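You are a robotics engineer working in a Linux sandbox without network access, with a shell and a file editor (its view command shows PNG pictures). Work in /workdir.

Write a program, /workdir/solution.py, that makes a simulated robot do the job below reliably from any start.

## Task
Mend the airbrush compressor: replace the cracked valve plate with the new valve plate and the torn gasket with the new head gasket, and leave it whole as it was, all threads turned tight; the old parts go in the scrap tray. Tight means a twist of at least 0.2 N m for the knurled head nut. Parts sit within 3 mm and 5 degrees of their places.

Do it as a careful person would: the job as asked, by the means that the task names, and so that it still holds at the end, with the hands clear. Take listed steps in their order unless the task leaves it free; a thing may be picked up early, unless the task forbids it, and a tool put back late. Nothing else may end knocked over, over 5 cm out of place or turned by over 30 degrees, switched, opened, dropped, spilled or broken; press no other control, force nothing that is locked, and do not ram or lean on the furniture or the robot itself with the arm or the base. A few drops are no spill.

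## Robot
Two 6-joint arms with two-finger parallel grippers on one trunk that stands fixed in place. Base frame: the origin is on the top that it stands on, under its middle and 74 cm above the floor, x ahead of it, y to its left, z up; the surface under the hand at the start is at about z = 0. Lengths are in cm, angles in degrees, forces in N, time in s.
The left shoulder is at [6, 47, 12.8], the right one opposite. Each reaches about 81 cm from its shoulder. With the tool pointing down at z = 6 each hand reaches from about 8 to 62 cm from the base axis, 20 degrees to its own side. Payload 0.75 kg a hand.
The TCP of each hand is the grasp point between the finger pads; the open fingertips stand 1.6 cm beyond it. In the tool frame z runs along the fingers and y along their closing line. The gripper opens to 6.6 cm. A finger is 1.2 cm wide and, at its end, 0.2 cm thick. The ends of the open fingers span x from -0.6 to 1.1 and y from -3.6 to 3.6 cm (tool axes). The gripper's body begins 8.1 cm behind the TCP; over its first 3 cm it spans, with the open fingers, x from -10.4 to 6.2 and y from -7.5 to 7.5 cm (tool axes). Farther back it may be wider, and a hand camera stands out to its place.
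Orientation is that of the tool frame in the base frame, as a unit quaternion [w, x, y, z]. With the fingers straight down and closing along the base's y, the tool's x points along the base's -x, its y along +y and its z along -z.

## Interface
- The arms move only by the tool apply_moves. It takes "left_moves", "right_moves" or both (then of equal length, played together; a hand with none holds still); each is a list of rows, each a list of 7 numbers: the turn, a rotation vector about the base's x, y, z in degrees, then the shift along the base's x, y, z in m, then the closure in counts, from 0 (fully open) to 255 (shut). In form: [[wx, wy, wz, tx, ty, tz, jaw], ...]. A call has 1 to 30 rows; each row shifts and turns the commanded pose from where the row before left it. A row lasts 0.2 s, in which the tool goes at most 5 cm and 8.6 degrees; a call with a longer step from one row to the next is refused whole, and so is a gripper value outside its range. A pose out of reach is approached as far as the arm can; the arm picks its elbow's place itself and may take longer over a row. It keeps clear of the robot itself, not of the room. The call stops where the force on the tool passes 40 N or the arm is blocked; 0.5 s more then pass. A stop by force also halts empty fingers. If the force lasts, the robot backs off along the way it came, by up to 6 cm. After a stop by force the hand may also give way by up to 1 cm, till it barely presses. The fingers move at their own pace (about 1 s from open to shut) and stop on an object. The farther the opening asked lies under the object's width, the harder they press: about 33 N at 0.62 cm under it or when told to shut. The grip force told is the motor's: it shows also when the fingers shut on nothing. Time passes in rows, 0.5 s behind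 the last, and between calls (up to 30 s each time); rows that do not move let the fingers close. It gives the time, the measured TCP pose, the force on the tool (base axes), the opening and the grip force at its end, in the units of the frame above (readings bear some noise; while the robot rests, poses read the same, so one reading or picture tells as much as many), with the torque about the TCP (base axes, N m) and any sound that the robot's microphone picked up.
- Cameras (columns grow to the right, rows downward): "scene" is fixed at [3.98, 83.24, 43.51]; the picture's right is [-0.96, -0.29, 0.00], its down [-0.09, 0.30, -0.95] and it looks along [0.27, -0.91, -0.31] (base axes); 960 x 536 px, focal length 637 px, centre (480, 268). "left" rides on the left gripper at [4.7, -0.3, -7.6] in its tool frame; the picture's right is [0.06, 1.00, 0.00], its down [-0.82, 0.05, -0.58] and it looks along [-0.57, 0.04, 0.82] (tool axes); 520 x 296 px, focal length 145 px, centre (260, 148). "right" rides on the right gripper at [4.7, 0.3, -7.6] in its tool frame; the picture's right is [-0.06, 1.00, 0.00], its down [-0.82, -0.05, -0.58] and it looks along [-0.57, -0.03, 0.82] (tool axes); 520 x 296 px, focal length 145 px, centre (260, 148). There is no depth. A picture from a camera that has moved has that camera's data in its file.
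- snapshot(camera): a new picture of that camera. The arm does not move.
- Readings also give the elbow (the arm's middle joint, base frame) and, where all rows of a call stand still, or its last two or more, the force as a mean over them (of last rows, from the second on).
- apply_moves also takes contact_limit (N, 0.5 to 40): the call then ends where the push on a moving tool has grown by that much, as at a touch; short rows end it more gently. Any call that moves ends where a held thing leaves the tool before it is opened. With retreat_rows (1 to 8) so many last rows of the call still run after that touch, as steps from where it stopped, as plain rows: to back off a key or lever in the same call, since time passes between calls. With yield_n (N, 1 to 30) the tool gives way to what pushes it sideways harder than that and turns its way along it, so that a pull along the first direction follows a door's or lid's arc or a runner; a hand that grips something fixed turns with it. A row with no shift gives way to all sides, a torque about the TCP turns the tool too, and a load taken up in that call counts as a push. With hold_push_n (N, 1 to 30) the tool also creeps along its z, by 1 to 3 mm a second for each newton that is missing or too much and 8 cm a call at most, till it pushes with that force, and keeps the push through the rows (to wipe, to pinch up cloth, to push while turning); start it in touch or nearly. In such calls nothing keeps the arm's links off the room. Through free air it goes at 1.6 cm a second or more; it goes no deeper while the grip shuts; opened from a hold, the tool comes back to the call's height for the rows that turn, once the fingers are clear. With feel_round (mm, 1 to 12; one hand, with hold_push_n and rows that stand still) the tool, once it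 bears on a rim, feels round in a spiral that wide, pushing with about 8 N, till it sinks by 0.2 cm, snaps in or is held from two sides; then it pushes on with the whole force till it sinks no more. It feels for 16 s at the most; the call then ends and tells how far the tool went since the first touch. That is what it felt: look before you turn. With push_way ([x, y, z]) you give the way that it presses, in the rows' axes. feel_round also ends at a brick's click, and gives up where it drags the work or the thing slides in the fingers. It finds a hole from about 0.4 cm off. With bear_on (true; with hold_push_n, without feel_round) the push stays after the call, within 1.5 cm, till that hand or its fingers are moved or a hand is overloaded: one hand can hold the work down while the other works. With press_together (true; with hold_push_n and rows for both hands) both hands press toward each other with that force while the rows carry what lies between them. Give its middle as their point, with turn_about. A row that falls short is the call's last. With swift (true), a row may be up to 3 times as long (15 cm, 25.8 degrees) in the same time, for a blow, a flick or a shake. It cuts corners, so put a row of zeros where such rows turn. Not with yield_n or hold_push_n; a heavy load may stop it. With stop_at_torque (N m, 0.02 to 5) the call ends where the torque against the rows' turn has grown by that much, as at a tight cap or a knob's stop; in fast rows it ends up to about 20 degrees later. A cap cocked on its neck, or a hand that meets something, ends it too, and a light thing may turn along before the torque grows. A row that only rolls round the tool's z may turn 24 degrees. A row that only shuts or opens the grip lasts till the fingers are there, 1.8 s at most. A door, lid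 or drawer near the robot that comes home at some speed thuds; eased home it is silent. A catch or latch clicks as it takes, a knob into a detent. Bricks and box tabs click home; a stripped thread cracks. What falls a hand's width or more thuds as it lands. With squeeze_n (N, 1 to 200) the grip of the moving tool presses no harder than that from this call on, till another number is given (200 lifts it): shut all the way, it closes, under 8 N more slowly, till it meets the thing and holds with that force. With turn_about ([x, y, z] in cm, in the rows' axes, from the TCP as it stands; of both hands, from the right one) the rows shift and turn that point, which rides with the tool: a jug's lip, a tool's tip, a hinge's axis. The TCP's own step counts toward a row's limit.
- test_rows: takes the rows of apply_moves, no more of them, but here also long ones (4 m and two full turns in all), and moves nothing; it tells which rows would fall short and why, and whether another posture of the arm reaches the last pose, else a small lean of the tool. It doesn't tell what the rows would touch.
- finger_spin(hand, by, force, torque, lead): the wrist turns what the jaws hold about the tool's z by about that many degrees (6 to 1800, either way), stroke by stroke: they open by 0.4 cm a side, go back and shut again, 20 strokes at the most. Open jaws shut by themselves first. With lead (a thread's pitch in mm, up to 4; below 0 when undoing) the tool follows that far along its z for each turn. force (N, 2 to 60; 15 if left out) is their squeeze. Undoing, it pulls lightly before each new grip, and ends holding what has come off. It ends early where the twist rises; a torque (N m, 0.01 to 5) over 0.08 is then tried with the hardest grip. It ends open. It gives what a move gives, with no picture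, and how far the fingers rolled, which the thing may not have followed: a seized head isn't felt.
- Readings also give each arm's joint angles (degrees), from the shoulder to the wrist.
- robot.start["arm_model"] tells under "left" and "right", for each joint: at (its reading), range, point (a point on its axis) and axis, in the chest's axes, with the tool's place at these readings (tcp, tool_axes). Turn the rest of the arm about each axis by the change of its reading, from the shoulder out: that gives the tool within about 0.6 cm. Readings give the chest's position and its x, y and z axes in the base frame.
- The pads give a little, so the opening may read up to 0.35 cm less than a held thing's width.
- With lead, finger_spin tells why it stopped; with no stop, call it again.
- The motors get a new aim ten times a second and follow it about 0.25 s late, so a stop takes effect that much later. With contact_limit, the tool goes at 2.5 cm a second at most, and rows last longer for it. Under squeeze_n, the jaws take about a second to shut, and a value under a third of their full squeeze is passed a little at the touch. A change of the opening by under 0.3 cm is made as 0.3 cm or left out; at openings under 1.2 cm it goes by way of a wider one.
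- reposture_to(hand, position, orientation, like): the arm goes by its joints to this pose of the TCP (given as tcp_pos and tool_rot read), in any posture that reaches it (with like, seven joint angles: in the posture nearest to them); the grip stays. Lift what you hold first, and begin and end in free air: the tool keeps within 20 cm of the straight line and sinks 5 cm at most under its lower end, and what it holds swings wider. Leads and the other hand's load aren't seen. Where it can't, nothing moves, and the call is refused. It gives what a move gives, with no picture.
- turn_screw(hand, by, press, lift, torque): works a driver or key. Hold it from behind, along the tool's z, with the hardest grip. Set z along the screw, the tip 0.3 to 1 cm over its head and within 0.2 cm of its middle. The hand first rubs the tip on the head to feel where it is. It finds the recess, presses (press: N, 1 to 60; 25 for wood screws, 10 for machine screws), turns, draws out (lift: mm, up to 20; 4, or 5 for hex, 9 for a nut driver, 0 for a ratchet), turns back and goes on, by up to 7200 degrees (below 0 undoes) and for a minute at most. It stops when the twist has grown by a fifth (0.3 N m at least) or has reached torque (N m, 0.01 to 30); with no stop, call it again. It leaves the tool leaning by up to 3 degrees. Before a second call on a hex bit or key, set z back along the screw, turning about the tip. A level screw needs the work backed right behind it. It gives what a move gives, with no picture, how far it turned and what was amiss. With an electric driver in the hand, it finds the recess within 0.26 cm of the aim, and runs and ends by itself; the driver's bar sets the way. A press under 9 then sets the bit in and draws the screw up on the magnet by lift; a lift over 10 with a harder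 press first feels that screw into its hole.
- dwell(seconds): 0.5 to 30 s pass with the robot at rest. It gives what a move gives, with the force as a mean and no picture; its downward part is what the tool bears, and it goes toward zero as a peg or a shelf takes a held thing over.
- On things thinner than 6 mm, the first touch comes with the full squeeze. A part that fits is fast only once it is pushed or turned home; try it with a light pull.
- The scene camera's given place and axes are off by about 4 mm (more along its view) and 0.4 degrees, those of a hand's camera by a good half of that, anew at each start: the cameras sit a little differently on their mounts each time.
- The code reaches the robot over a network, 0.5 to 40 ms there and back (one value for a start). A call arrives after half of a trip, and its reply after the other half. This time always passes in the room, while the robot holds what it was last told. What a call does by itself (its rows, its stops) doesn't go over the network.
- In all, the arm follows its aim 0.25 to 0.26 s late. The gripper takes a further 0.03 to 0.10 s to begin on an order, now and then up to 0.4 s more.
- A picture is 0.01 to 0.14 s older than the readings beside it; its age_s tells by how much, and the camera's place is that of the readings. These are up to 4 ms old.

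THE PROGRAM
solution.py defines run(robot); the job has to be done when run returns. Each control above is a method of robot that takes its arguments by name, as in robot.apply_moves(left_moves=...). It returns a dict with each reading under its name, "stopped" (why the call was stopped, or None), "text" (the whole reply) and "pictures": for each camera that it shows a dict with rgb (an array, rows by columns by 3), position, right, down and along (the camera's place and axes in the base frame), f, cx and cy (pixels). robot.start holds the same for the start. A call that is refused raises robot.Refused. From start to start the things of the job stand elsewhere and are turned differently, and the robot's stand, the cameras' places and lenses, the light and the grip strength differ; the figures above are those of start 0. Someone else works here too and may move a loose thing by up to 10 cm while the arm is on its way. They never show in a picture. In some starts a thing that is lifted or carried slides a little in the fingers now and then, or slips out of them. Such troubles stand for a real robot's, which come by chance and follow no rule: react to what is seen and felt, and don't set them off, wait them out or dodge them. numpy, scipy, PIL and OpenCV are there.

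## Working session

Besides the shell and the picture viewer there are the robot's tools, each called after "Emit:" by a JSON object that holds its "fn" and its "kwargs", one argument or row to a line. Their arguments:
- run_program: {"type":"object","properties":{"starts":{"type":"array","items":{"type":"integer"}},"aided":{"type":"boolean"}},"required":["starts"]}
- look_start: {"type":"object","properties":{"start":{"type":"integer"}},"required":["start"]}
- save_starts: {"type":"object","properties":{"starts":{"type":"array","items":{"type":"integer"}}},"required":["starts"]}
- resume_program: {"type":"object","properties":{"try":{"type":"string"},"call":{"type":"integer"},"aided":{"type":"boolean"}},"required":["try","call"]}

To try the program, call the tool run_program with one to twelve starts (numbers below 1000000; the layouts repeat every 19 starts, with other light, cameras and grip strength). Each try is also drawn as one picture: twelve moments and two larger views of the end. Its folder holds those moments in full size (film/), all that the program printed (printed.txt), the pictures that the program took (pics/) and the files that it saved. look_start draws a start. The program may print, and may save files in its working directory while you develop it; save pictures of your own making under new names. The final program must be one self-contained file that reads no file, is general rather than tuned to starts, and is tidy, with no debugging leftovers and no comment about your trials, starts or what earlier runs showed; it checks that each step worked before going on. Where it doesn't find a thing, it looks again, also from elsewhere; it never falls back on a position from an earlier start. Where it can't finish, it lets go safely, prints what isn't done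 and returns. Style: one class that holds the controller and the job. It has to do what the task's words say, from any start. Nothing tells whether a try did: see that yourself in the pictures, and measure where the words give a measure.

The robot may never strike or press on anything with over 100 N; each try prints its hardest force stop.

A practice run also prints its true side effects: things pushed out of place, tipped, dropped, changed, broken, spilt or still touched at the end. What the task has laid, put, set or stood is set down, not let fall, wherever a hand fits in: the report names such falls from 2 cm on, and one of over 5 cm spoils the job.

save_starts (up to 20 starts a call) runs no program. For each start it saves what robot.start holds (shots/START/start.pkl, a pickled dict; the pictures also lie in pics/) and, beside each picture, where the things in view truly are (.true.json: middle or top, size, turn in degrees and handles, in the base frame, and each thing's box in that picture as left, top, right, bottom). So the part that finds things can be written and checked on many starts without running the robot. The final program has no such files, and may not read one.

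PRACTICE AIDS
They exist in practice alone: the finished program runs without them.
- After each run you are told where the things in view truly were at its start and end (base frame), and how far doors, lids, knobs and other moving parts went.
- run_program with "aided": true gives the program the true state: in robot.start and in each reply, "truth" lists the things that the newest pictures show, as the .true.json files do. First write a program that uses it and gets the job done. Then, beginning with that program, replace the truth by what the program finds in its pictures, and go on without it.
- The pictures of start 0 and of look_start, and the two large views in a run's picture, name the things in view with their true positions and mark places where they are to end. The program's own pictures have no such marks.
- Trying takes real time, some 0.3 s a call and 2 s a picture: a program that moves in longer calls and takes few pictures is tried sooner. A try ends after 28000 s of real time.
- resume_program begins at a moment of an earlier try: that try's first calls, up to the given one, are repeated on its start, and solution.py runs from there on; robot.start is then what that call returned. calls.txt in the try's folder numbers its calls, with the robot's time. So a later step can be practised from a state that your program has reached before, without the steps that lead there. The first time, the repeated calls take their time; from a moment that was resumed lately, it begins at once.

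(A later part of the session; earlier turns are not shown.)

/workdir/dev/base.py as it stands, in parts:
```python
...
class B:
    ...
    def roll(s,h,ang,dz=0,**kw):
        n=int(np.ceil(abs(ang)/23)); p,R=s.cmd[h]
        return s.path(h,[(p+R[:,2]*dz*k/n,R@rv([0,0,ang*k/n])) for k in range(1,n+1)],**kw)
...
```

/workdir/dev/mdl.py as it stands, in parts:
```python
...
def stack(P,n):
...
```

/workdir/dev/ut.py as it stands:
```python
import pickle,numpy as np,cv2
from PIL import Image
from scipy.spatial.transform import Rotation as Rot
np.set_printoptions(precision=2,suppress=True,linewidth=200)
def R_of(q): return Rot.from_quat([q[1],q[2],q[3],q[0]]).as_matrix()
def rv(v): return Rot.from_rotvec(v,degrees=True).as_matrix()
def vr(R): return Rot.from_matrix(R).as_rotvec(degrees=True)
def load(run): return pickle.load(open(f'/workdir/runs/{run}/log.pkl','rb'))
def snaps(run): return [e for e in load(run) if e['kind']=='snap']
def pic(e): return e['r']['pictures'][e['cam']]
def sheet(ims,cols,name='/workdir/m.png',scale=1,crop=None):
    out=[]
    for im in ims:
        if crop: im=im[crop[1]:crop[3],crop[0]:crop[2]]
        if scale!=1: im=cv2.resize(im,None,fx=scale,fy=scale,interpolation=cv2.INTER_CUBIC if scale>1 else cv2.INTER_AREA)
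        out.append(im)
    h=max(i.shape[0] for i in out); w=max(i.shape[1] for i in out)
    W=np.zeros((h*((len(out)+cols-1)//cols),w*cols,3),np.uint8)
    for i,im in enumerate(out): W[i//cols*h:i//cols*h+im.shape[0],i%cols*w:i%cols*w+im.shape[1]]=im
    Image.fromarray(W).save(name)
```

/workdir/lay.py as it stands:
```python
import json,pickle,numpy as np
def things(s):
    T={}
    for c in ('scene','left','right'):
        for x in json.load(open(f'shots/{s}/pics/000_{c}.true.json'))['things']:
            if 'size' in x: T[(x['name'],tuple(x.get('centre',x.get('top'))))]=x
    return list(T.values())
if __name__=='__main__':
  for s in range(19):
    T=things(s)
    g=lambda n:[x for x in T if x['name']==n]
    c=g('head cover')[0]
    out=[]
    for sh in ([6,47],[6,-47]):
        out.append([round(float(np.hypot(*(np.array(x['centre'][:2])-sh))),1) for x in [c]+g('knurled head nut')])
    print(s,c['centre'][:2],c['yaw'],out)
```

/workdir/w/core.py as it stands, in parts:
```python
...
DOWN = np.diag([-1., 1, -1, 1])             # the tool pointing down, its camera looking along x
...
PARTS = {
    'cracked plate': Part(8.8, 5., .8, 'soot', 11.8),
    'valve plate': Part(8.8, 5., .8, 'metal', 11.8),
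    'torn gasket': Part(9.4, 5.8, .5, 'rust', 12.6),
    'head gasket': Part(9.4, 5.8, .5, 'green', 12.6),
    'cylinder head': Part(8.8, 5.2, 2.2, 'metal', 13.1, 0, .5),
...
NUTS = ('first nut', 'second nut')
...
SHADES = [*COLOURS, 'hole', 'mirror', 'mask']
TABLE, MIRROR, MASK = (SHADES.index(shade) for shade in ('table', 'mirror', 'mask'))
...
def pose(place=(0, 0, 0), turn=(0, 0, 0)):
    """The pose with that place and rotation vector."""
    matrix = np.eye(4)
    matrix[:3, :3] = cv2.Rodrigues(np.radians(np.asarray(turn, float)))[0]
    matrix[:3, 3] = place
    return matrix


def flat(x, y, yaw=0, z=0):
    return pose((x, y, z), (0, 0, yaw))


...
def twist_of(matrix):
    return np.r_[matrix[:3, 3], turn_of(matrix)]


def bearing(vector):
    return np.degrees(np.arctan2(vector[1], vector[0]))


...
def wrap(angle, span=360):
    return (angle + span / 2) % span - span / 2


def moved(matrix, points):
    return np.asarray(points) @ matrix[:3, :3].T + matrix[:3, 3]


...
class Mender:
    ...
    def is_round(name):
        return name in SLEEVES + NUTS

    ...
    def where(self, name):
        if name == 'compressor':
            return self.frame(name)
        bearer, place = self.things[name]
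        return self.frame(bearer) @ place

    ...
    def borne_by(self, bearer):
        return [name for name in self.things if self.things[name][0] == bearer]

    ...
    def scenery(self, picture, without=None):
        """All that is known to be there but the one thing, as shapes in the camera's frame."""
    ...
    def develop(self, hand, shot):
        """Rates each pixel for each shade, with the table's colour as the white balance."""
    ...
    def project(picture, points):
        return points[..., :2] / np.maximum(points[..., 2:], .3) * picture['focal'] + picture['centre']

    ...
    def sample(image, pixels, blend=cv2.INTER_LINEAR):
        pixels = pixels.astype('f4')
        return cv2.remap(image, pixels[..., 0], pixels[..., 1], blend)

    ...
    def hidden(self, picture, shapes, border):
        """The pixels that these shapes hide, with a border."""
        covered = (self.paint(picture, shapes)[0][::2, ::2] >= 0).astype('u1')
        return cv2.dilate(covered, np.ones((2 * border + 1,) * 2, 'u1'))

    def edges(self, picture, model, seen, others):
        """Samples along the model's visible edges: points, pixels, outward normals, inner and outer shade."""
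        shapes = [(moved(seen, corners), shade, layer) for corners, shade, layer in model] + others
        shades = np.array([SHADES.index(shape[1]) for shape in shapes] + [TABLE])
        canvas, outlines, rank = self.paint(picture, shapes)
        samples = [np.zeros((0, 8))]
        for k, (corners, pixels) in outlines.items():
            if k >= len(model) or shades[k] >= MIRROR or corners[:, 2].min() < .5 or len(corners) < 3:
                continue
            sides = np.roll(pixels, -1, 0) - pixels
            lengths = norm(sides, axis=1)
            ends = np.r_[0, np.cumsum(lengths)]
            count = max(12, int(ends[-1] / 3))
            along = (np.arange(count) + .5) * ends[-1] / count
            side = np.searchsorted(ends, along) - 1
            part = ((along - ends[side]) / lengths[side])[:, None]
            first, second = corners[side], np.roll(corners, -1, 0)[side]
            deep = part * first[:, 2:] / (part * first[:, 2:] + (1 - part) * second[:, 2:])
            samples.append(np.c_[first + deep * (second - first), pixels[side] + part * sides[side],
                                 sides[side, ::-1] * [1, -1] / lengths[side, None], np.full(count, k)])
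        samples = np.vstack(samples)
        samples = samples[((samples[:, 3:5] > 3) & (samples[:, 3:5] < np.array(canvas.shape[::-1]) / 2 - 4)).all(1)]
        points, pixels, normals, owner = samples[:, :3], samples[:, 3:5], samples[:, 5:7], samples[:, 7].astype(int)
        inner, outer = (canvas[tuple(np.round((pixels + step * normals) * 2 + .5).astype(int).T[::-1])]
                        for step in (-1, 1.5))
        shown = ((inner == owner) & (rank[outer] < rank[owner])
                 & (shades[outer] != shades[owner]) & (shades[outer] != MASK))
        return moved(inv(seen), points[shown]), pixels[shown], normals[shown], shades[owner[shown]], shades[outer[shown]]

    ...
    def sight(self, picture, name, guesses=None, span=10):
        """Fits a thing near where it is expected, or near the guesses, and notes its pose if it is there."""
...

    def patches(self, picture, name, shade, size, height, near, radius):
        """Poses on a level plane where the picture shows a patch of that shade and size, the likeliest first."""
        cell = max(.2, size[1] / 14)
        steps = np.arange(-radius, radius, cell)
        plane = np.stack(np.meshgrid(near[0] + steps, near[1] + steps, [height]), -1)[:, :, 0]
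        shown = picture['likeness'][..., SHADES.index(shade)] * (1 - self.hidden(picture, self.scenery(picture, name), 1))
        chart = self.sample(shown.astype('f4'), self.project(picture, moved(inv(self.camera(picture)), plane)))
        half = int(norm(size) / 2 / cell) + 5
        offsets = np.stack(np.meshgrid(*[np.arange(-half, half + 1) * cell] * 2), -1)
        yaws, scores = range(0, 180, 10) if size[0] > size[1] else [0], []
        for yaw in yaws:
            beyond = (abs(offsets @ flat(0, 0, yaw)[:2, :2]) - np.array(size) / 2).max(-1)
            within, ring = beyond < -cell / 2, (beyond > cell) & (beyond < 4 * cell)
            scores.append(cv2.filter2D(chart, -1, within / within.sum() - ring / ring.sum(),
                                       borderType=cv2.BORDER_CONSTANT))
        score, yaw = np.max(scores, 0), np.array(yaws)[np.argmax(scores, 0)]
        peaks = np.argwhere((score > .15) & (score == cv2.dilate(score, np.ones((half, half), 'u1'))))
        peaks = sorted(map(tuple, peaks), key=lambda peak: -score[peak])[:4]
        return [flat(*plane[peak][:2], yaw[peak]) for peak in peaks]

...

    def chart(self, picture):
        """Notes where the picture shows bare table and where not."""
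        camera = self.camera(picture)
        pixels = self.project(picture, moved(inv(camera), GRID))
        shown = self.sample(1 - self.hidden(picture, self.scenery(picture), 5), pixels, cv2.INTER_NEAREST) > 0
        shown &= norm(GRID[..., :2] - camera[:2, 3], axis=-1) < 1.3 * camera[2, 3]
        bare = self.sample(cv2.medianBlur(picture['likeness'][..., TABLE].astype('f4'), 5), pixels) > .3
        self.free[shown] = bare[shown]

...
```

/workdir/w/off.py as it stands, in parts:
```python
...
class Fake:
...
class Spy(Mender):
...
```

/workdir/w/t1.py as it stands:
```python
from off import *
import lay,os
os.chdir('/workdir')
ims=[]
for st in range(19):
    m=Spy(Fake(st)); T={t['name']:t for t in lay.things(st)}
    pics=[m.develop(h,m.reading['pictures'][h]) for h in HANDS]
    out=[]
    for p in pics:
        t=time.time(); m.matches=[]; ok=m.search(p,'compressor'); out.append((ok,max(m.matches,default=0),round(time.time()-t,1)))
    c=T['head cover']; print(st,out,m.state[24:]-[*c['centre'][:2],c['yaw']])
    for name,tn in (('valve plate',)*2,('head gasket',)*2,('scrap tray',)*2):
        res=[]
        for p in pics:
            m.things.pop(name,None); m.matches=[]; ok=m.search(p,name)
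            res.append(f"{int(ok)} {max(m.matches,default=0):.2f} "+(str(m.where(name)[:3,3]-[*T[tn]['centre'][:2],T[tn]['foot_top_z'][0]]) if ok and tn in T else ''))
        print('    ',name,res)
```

View /workdir/m.png

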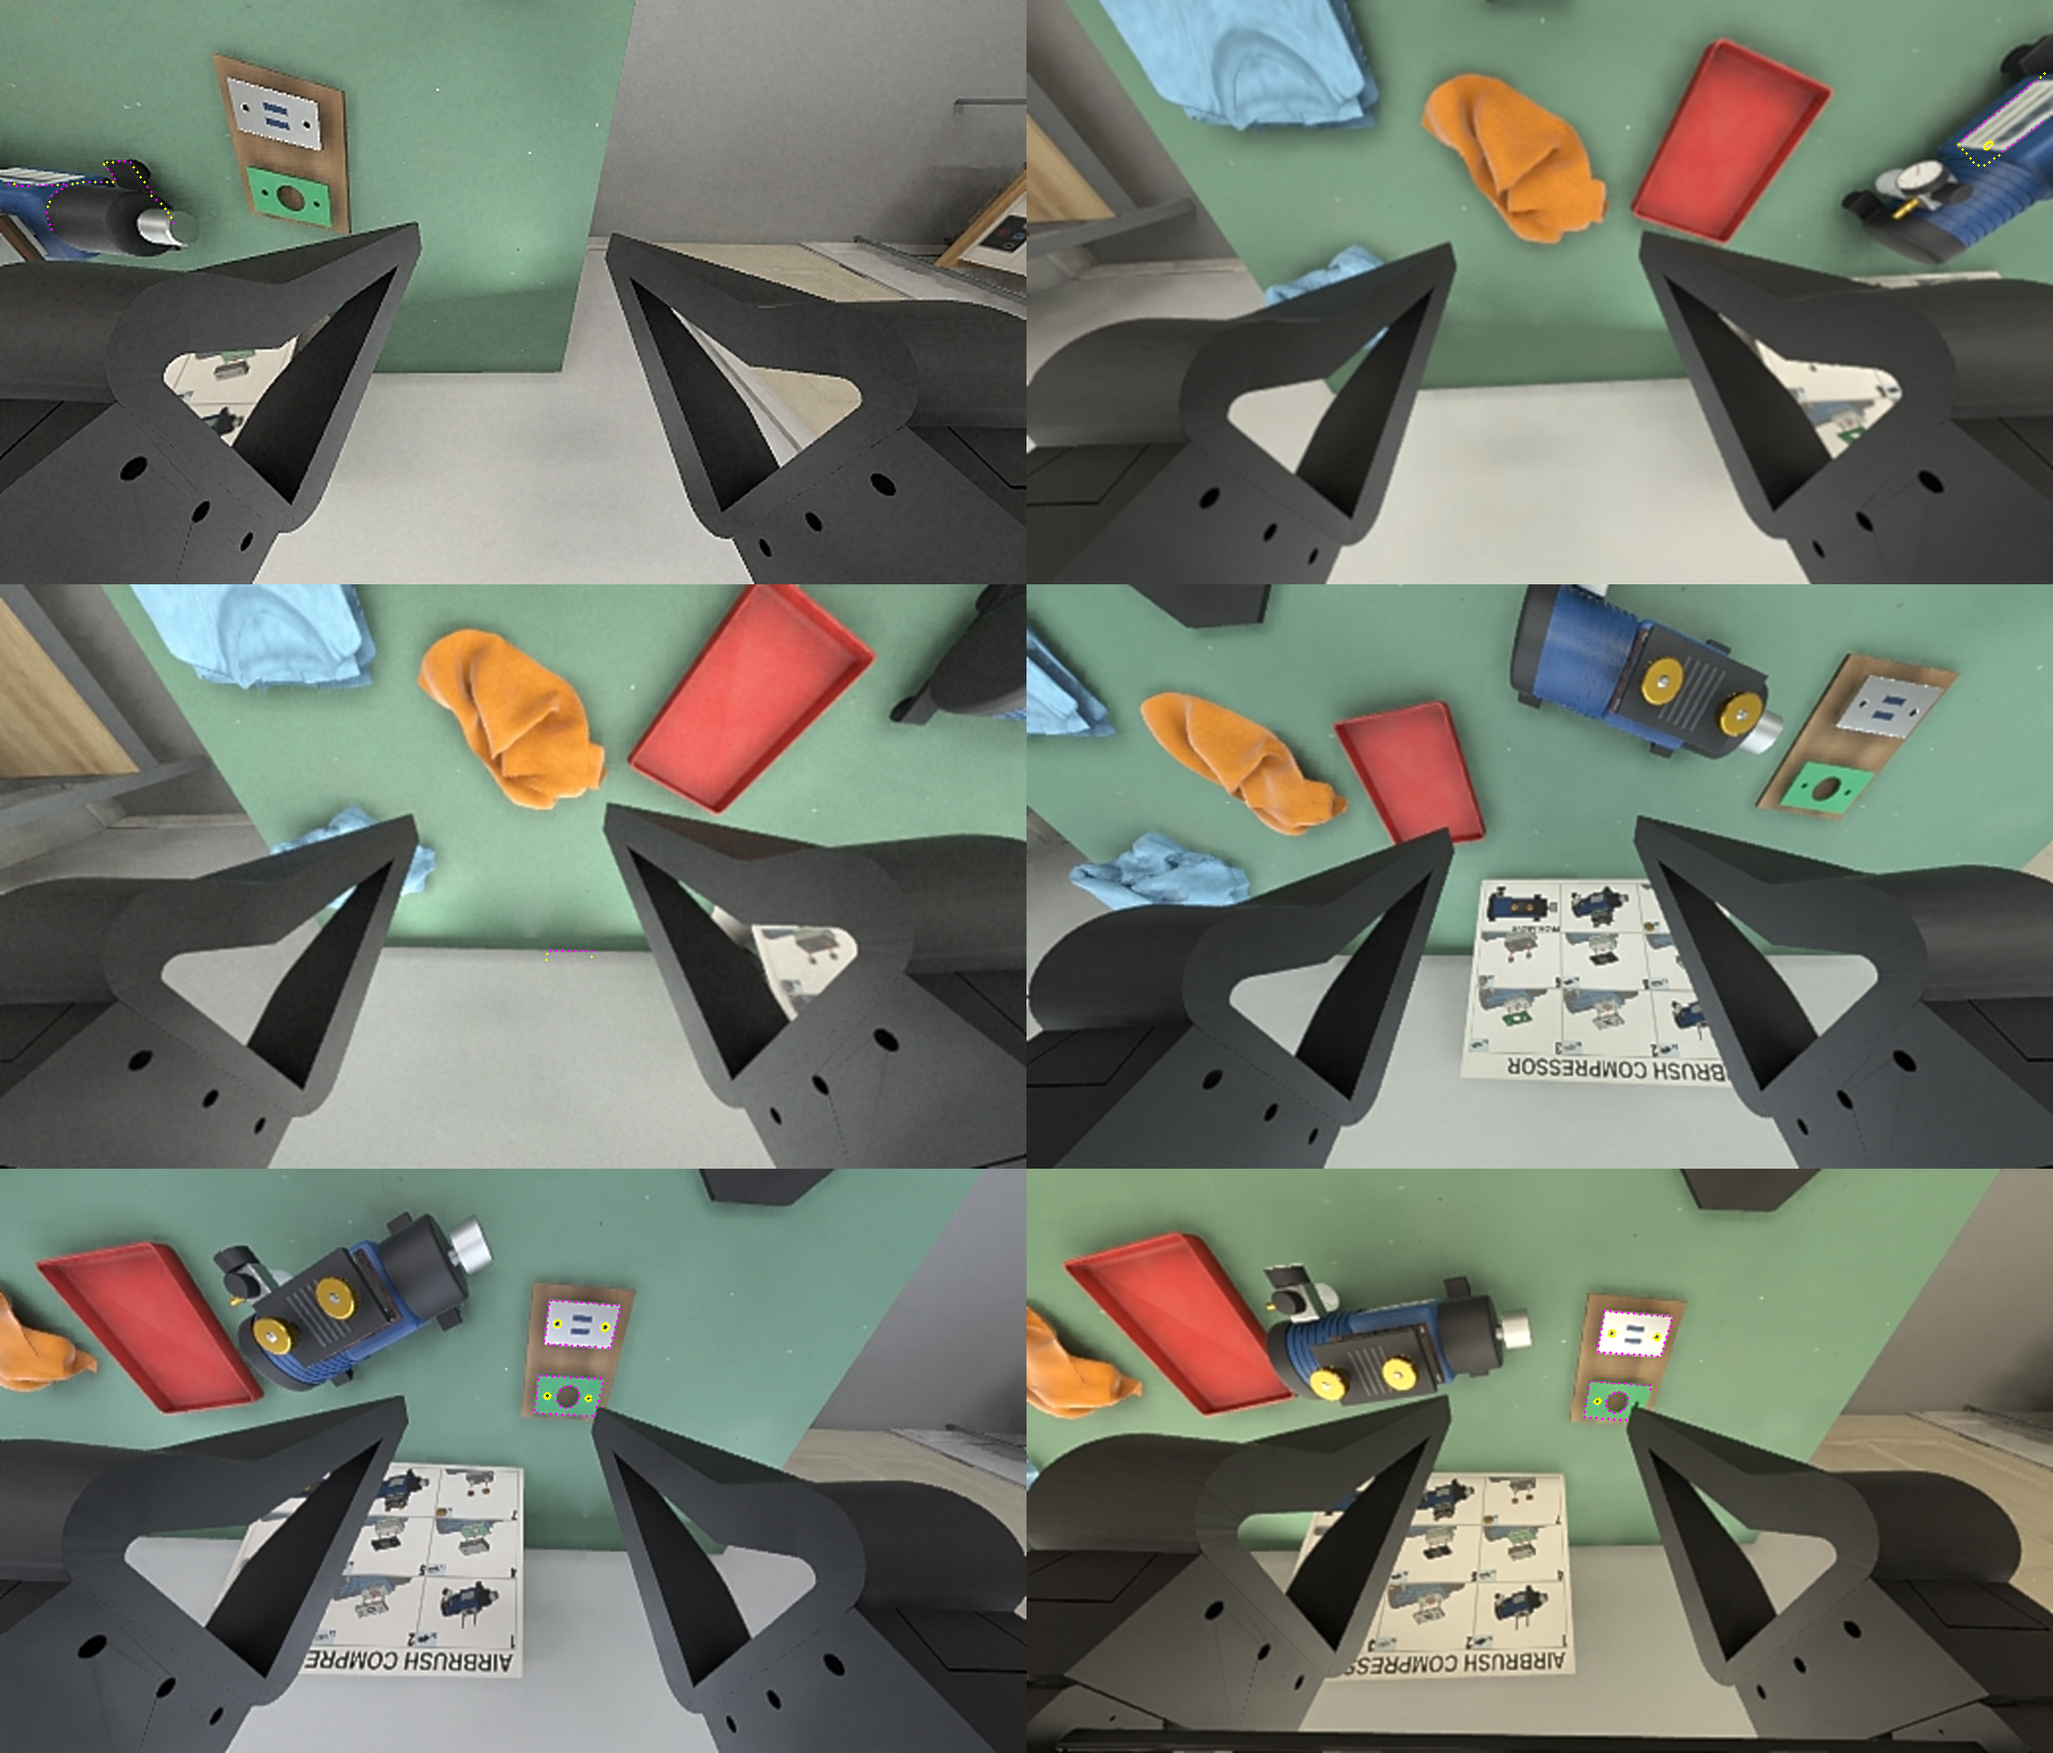

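```bash
cd /workdir/w && python3 - <<'E'
import re
s=open('core.py').read()
a=s.index('    def patches('); b=s.index('    def chart(')
s=s[:a]+'''    def candidates(self, picture, name, marks, near, radius):
        """Poses on the table at which the picture shows these marks (shade, height, x, length, width), best first."""
        camera = self.camera(picture)
        shown = 1 - self.hidden(picture, self.scenery(picture, name), 1)
        cell = max(.2, marks[0][4] / 12)
        steps = np.arange(-radius, radius, cell)
        plane = np.stack(np.meshgrid(near[0] + steps, near[1] + steps, [0]), -1)[:, :, 0]
        yaws = np.arange(0, 360 if len(marks) > 1 else 180, 180 if self.is_round(name) else 10)
        scores = np.zeros((len(yaws), len(steps), len(steps)), 'f4')
        for shade, height, x, length, width in marks:
            chart = self.sample((picture['likeness'][..., SHADES.index(shade)] * shown).astype('f4'),
                                self.project(picture, moved(inv(camera), plane + [0, 0, height])))
            half = int((abs(x) + np.hypot(length, width) / 2) / cell) + 5
            offsets = np.stack(np.meshgrid(*[np.arange(-half, half + 1) * cell] * 2), -1)
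            for score, yaw in zip(scores, yaws):
                beyond = (abs(offsets @ flat(0, 0, yaw)[:2, :2] - [x, 0]) - [length / 2, width / 2]).max(-1)
                within, ring = beyond < -cell / 2, (beyond > cell) & (beyond < 4 * cell)
                score += cv2.filter2D(chart, -1, (within / within.sum() - ring / ring.sum()) / len(marks),
                                      borderType=cv2.BORDER_CONSTANT)
        score = scores.max(0) * (norm(plane[..., :2] - camera[:2, 3], axis=-1) < 1.6 * camera[2, 3])
        peaks = np.argwhere((score > .12) & (score == cv2.dilate(score, np.ones((13, 13), 'u1'))))
        peaks = sorted(map(tuple, peaks), key=lambda peak: -score[peak])[:4]
        return [flat(*plane[peak][:2], yaws[scores[(..., *peak)].argmax()]) for peak in peaks]

    def search(self, picture, name, near=(28, 0), radius=48):
        """Looks for a thing anywhere on the table within that distance of a point."""
        if name == 'compressor':
            marks = [('blue', 8, 8, 7, 8.5), ('dark', 8, -7.5, 5.5, 7.5), ('metal', 7, -12.8, 3, 4)]
            marks += [(PARTS[part].colour, PARTS[part].seat + PARTS[part].height, PARTS[part].along, *PARTS[part][:2])
                      for part in self.borne_by(name) if part in NUTS]
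            guesses = [guess @ flat(0, 0, off) for guess in self.candidates(picture, name, marks, near, radius)
                       for off in (-16, -8, 0, 8, 16)]
            return self.sight(picture, name, guesses, 14)
        part, before = PARTS[name], self.things.get(name)
        yaw = bearing(self.where(name if before else 'compressor')[:, 0])
        self.things[name] = ('table', np.eye(4))
        guesses = [flat(*guess[:2, 3], yaw + wrap(bearing(guess[:, 0]) - yaw, 180)) for guess in
                   self.candidates(picture, name, [(part.colour, part.height, 0, *part[:2])], near, radius)]
        if self.sight(picture, name, guesses, 4):
            return True
        del self.things[name]
        if before:
            self.things[name] = before
        return False

'''+s[b:]
s=s.replace('''            if k >= len(model) or shades[k] >= MIRROR or corners[:, 2].min() < .5 or len(corners) < 3:
                continue
            sides = np.roll(pixels, -1, 0) - pixels
            lengths = norm(sides, axis=1)
            ends = np.r_[0, np.cumsum(lengths)]
''','''            sides = np.roll(pixels, -1, 0) - pixels
            lengths = norm(sides, axis=1)
            ends = np.r_[0, np.cumsum(lengths)]
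            if k >= len(model) or shades[k] >= MIRROR or corners[:, 2].min() < .5 or ends[-1] < 15:
                continue
''')
open('core.py','w').write(s)
E
cat > t3.py <<'E'
from off import *
from ut import snaps,pic
def get(m,e):
    m.reading=dict(m.reading,**e['last']); return m.develop(e['cam'],pic(e))
def ortho(m,p,name,px=50,L=5.2,W=3.3):
    xs=np.arange(-L,L,1/px); ys=np.arange(-W,W,1/px)
    G=np.stack(np.meshgrid(xs,ys,[PARTS[name].height]),-1)[:,:,0]
    im=m.sample(p['rgb'],m.project(p,moved(inv(m.camera(p))@m.where(name),G)),cv2.INTER_CUBIC).clip(0,255).astype('u1')
    for x in range(-5,6):
        for y in range(-3,4): cv2.circle(im,(int((x+L)*px),int((y+W)*px)),1,(255,0,255),-1)
    return im
if __name__=='__main__':
  S=snaps('010_start0'); ims=[]
  for i,name in ((31,'head cover'),(43,'cylinder head'),(55,'torn gasket'),(67,'cracked plate')):
    m=Spy(Fake(0)); m.things={}; p=get(m,S[i]); m.things[name]=('left',pose((0,0,1.6))@inv(DOWN)); m.matches=[]
    print(name,m.sight(p,name),m.matches,twist_of(m.things[name][1]@DOWN)); ims.append(ortho(m,p,name))
  for run in ('011_start0',):
    S=snaps(run); print([(i,e['tag']) for i,e in enumerate(S)])
    for i in (1,2):
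      name='valve plate'; m=Spy(Fake(0)); m.things={}; p=get(m,S[i]); m.things[name]=('left',pose((0,0,1.6))@inv(DOWN)); m.matches=[]
      print(name,m.sight(p,name),m.matches,twist_of(m.things[name][1]@DOWN)); ims.append(ortho(m,p,name))
  sheet(ims,3)
E
python3 t3.py; python3 t1.py | grep -v '^    '
```

```text
head cover True [np.float64(0.61), np.float64(0.61)] [ 0.08 -0.31  1.67 -0.24  0.37 -0.05]
cylinder head True [np.float64(0.32), np.float64(0.35)] [ 0.12  0.15  1.21  0.09 -0.03  0.17]
torn gasket True [np.float64(0.56), np.float64(0.56)] [ 0.12 -0.29  1.64 -0.23  0.61  0.12]
cracked plate True [np.float64(0.68), np.float64(0.68)] [ 0.16 -0.31  1.39 -0.4   0.15  0.01]
[(0, ''), (1, 'pre'), (2, 'pre'), (3, 'grip'), (4, 'held'), (5, 'over'), (6, 'try'), (7, 'in'), (8, 'try'), (9, 'in'), (10, 'try'), (11, 'in'), (12, 'try'), (13, 'in'), (14, 'try'), (15, 'in'), (16, 'try'), (17, 'in'), (18, 'try'), (19, 'in'), (20, 'try'), (21, 'in'), (22, 'try'), (23, 'in'), (24, 'try'), (25, 'in')]
valve plate True [np.float64(0.47), np.float64(0.24)] [ 0.04 -0.46  3.15 -0.08 -0.7  -0.71]
valve plate True [np.float64(0.73), np.float64(0.73)] [ 0.07  0.11  1.3  -0.31 -0.45 -0.67]
0 [(True, np.float64(0.65), 0.5), (True, np.float64(0.59), 0.5)] [ 0.13 -0.37 -1.79]
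1 [(True, np.float64(0.38), 0.5), (True, np.float64(0.71), 0.5)] [-1.47  0.3  -0.61]
2 [(True, np.float64(0.66), 0.6), (True, np.float64(0.7), 0.5)] [-0.38 -0.29 -2.2 ]
3 [(True, np.float64(0.56), 0.5), (True, np.float64(0.67), 0.5)] [-0.36  0.18  0.59]
4 [(np.False_, np.float64(0.23), 0.5), (np.False_, np.float64(0.18), 0.5)] [-39.1   6.3  96. ]
5 [(True, np.float64(0.6), 0.6), (True, np.float64(0.54), 0.6)] [-0.06  0.51  0.78]
6 [(True, np.float64(0.45), 0.6), (True, np.float64(0.63), 0.6)] [ 0.51 -0.32  0.29]
7 [(True, np.float64(0.58), 0.6), (True, np.float64(0.42), 0.5)] [-0.64 -0.73  1.76]
8 [(True, np.float64(0.54), 0.5), (True, np.float64(0.64), 0.6)] [-0.1  -0.46  0.92]
9 [(True, np.float64(0.61), 0.6), (np.False_, np.float64(0.22), 0.5)] [-0.32 -0.95 -0.24]
10 [(True, np.float64(0.59), 0.6), (np.False_, np.float64(0.16), 0.5)] [0.57 0.63 2.39]
11 [(True, np.float64(0.61), 0.6), (np.False_, np.float64(0.24), 0.5)] [-0.69 -0.94 -1.25]
12 [(True, np.float64(0.5), 0.6), (True, np.float64(0.67), 0.6)] [-0.13 -0.49  0.07]
13 [(True, np.float64(0.38), 0.5), (True, np.float64(0.58), 0.5)] [-0.13 -1.36  0.94]
14 [(True, np.float64(0.5), 0.5), (True, np.float64(0.68), 0.5)] [ 0.44 -0.51  1.01]
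15 [(True, np.float64(0.62), 0.5), (np.False_, np.float64(0.19), 0.5)] [-0.34 -0.6   0.24]
16 [(True, np.float64(0.64), 0.5), (True, np.float64(0.6), 0.5)] [-0.18  0.43 -1.66]
17 [(True, np.float64(0.67), 0.5), (True, np.float64(0.66), 0.5)] [ 0.09  0.41 -1.83]
18 [(True, np.float64(0.56), 0.6), (np.False_, np.float64(0.12), 0.5)] [-0.03  0.92  1.16]
```

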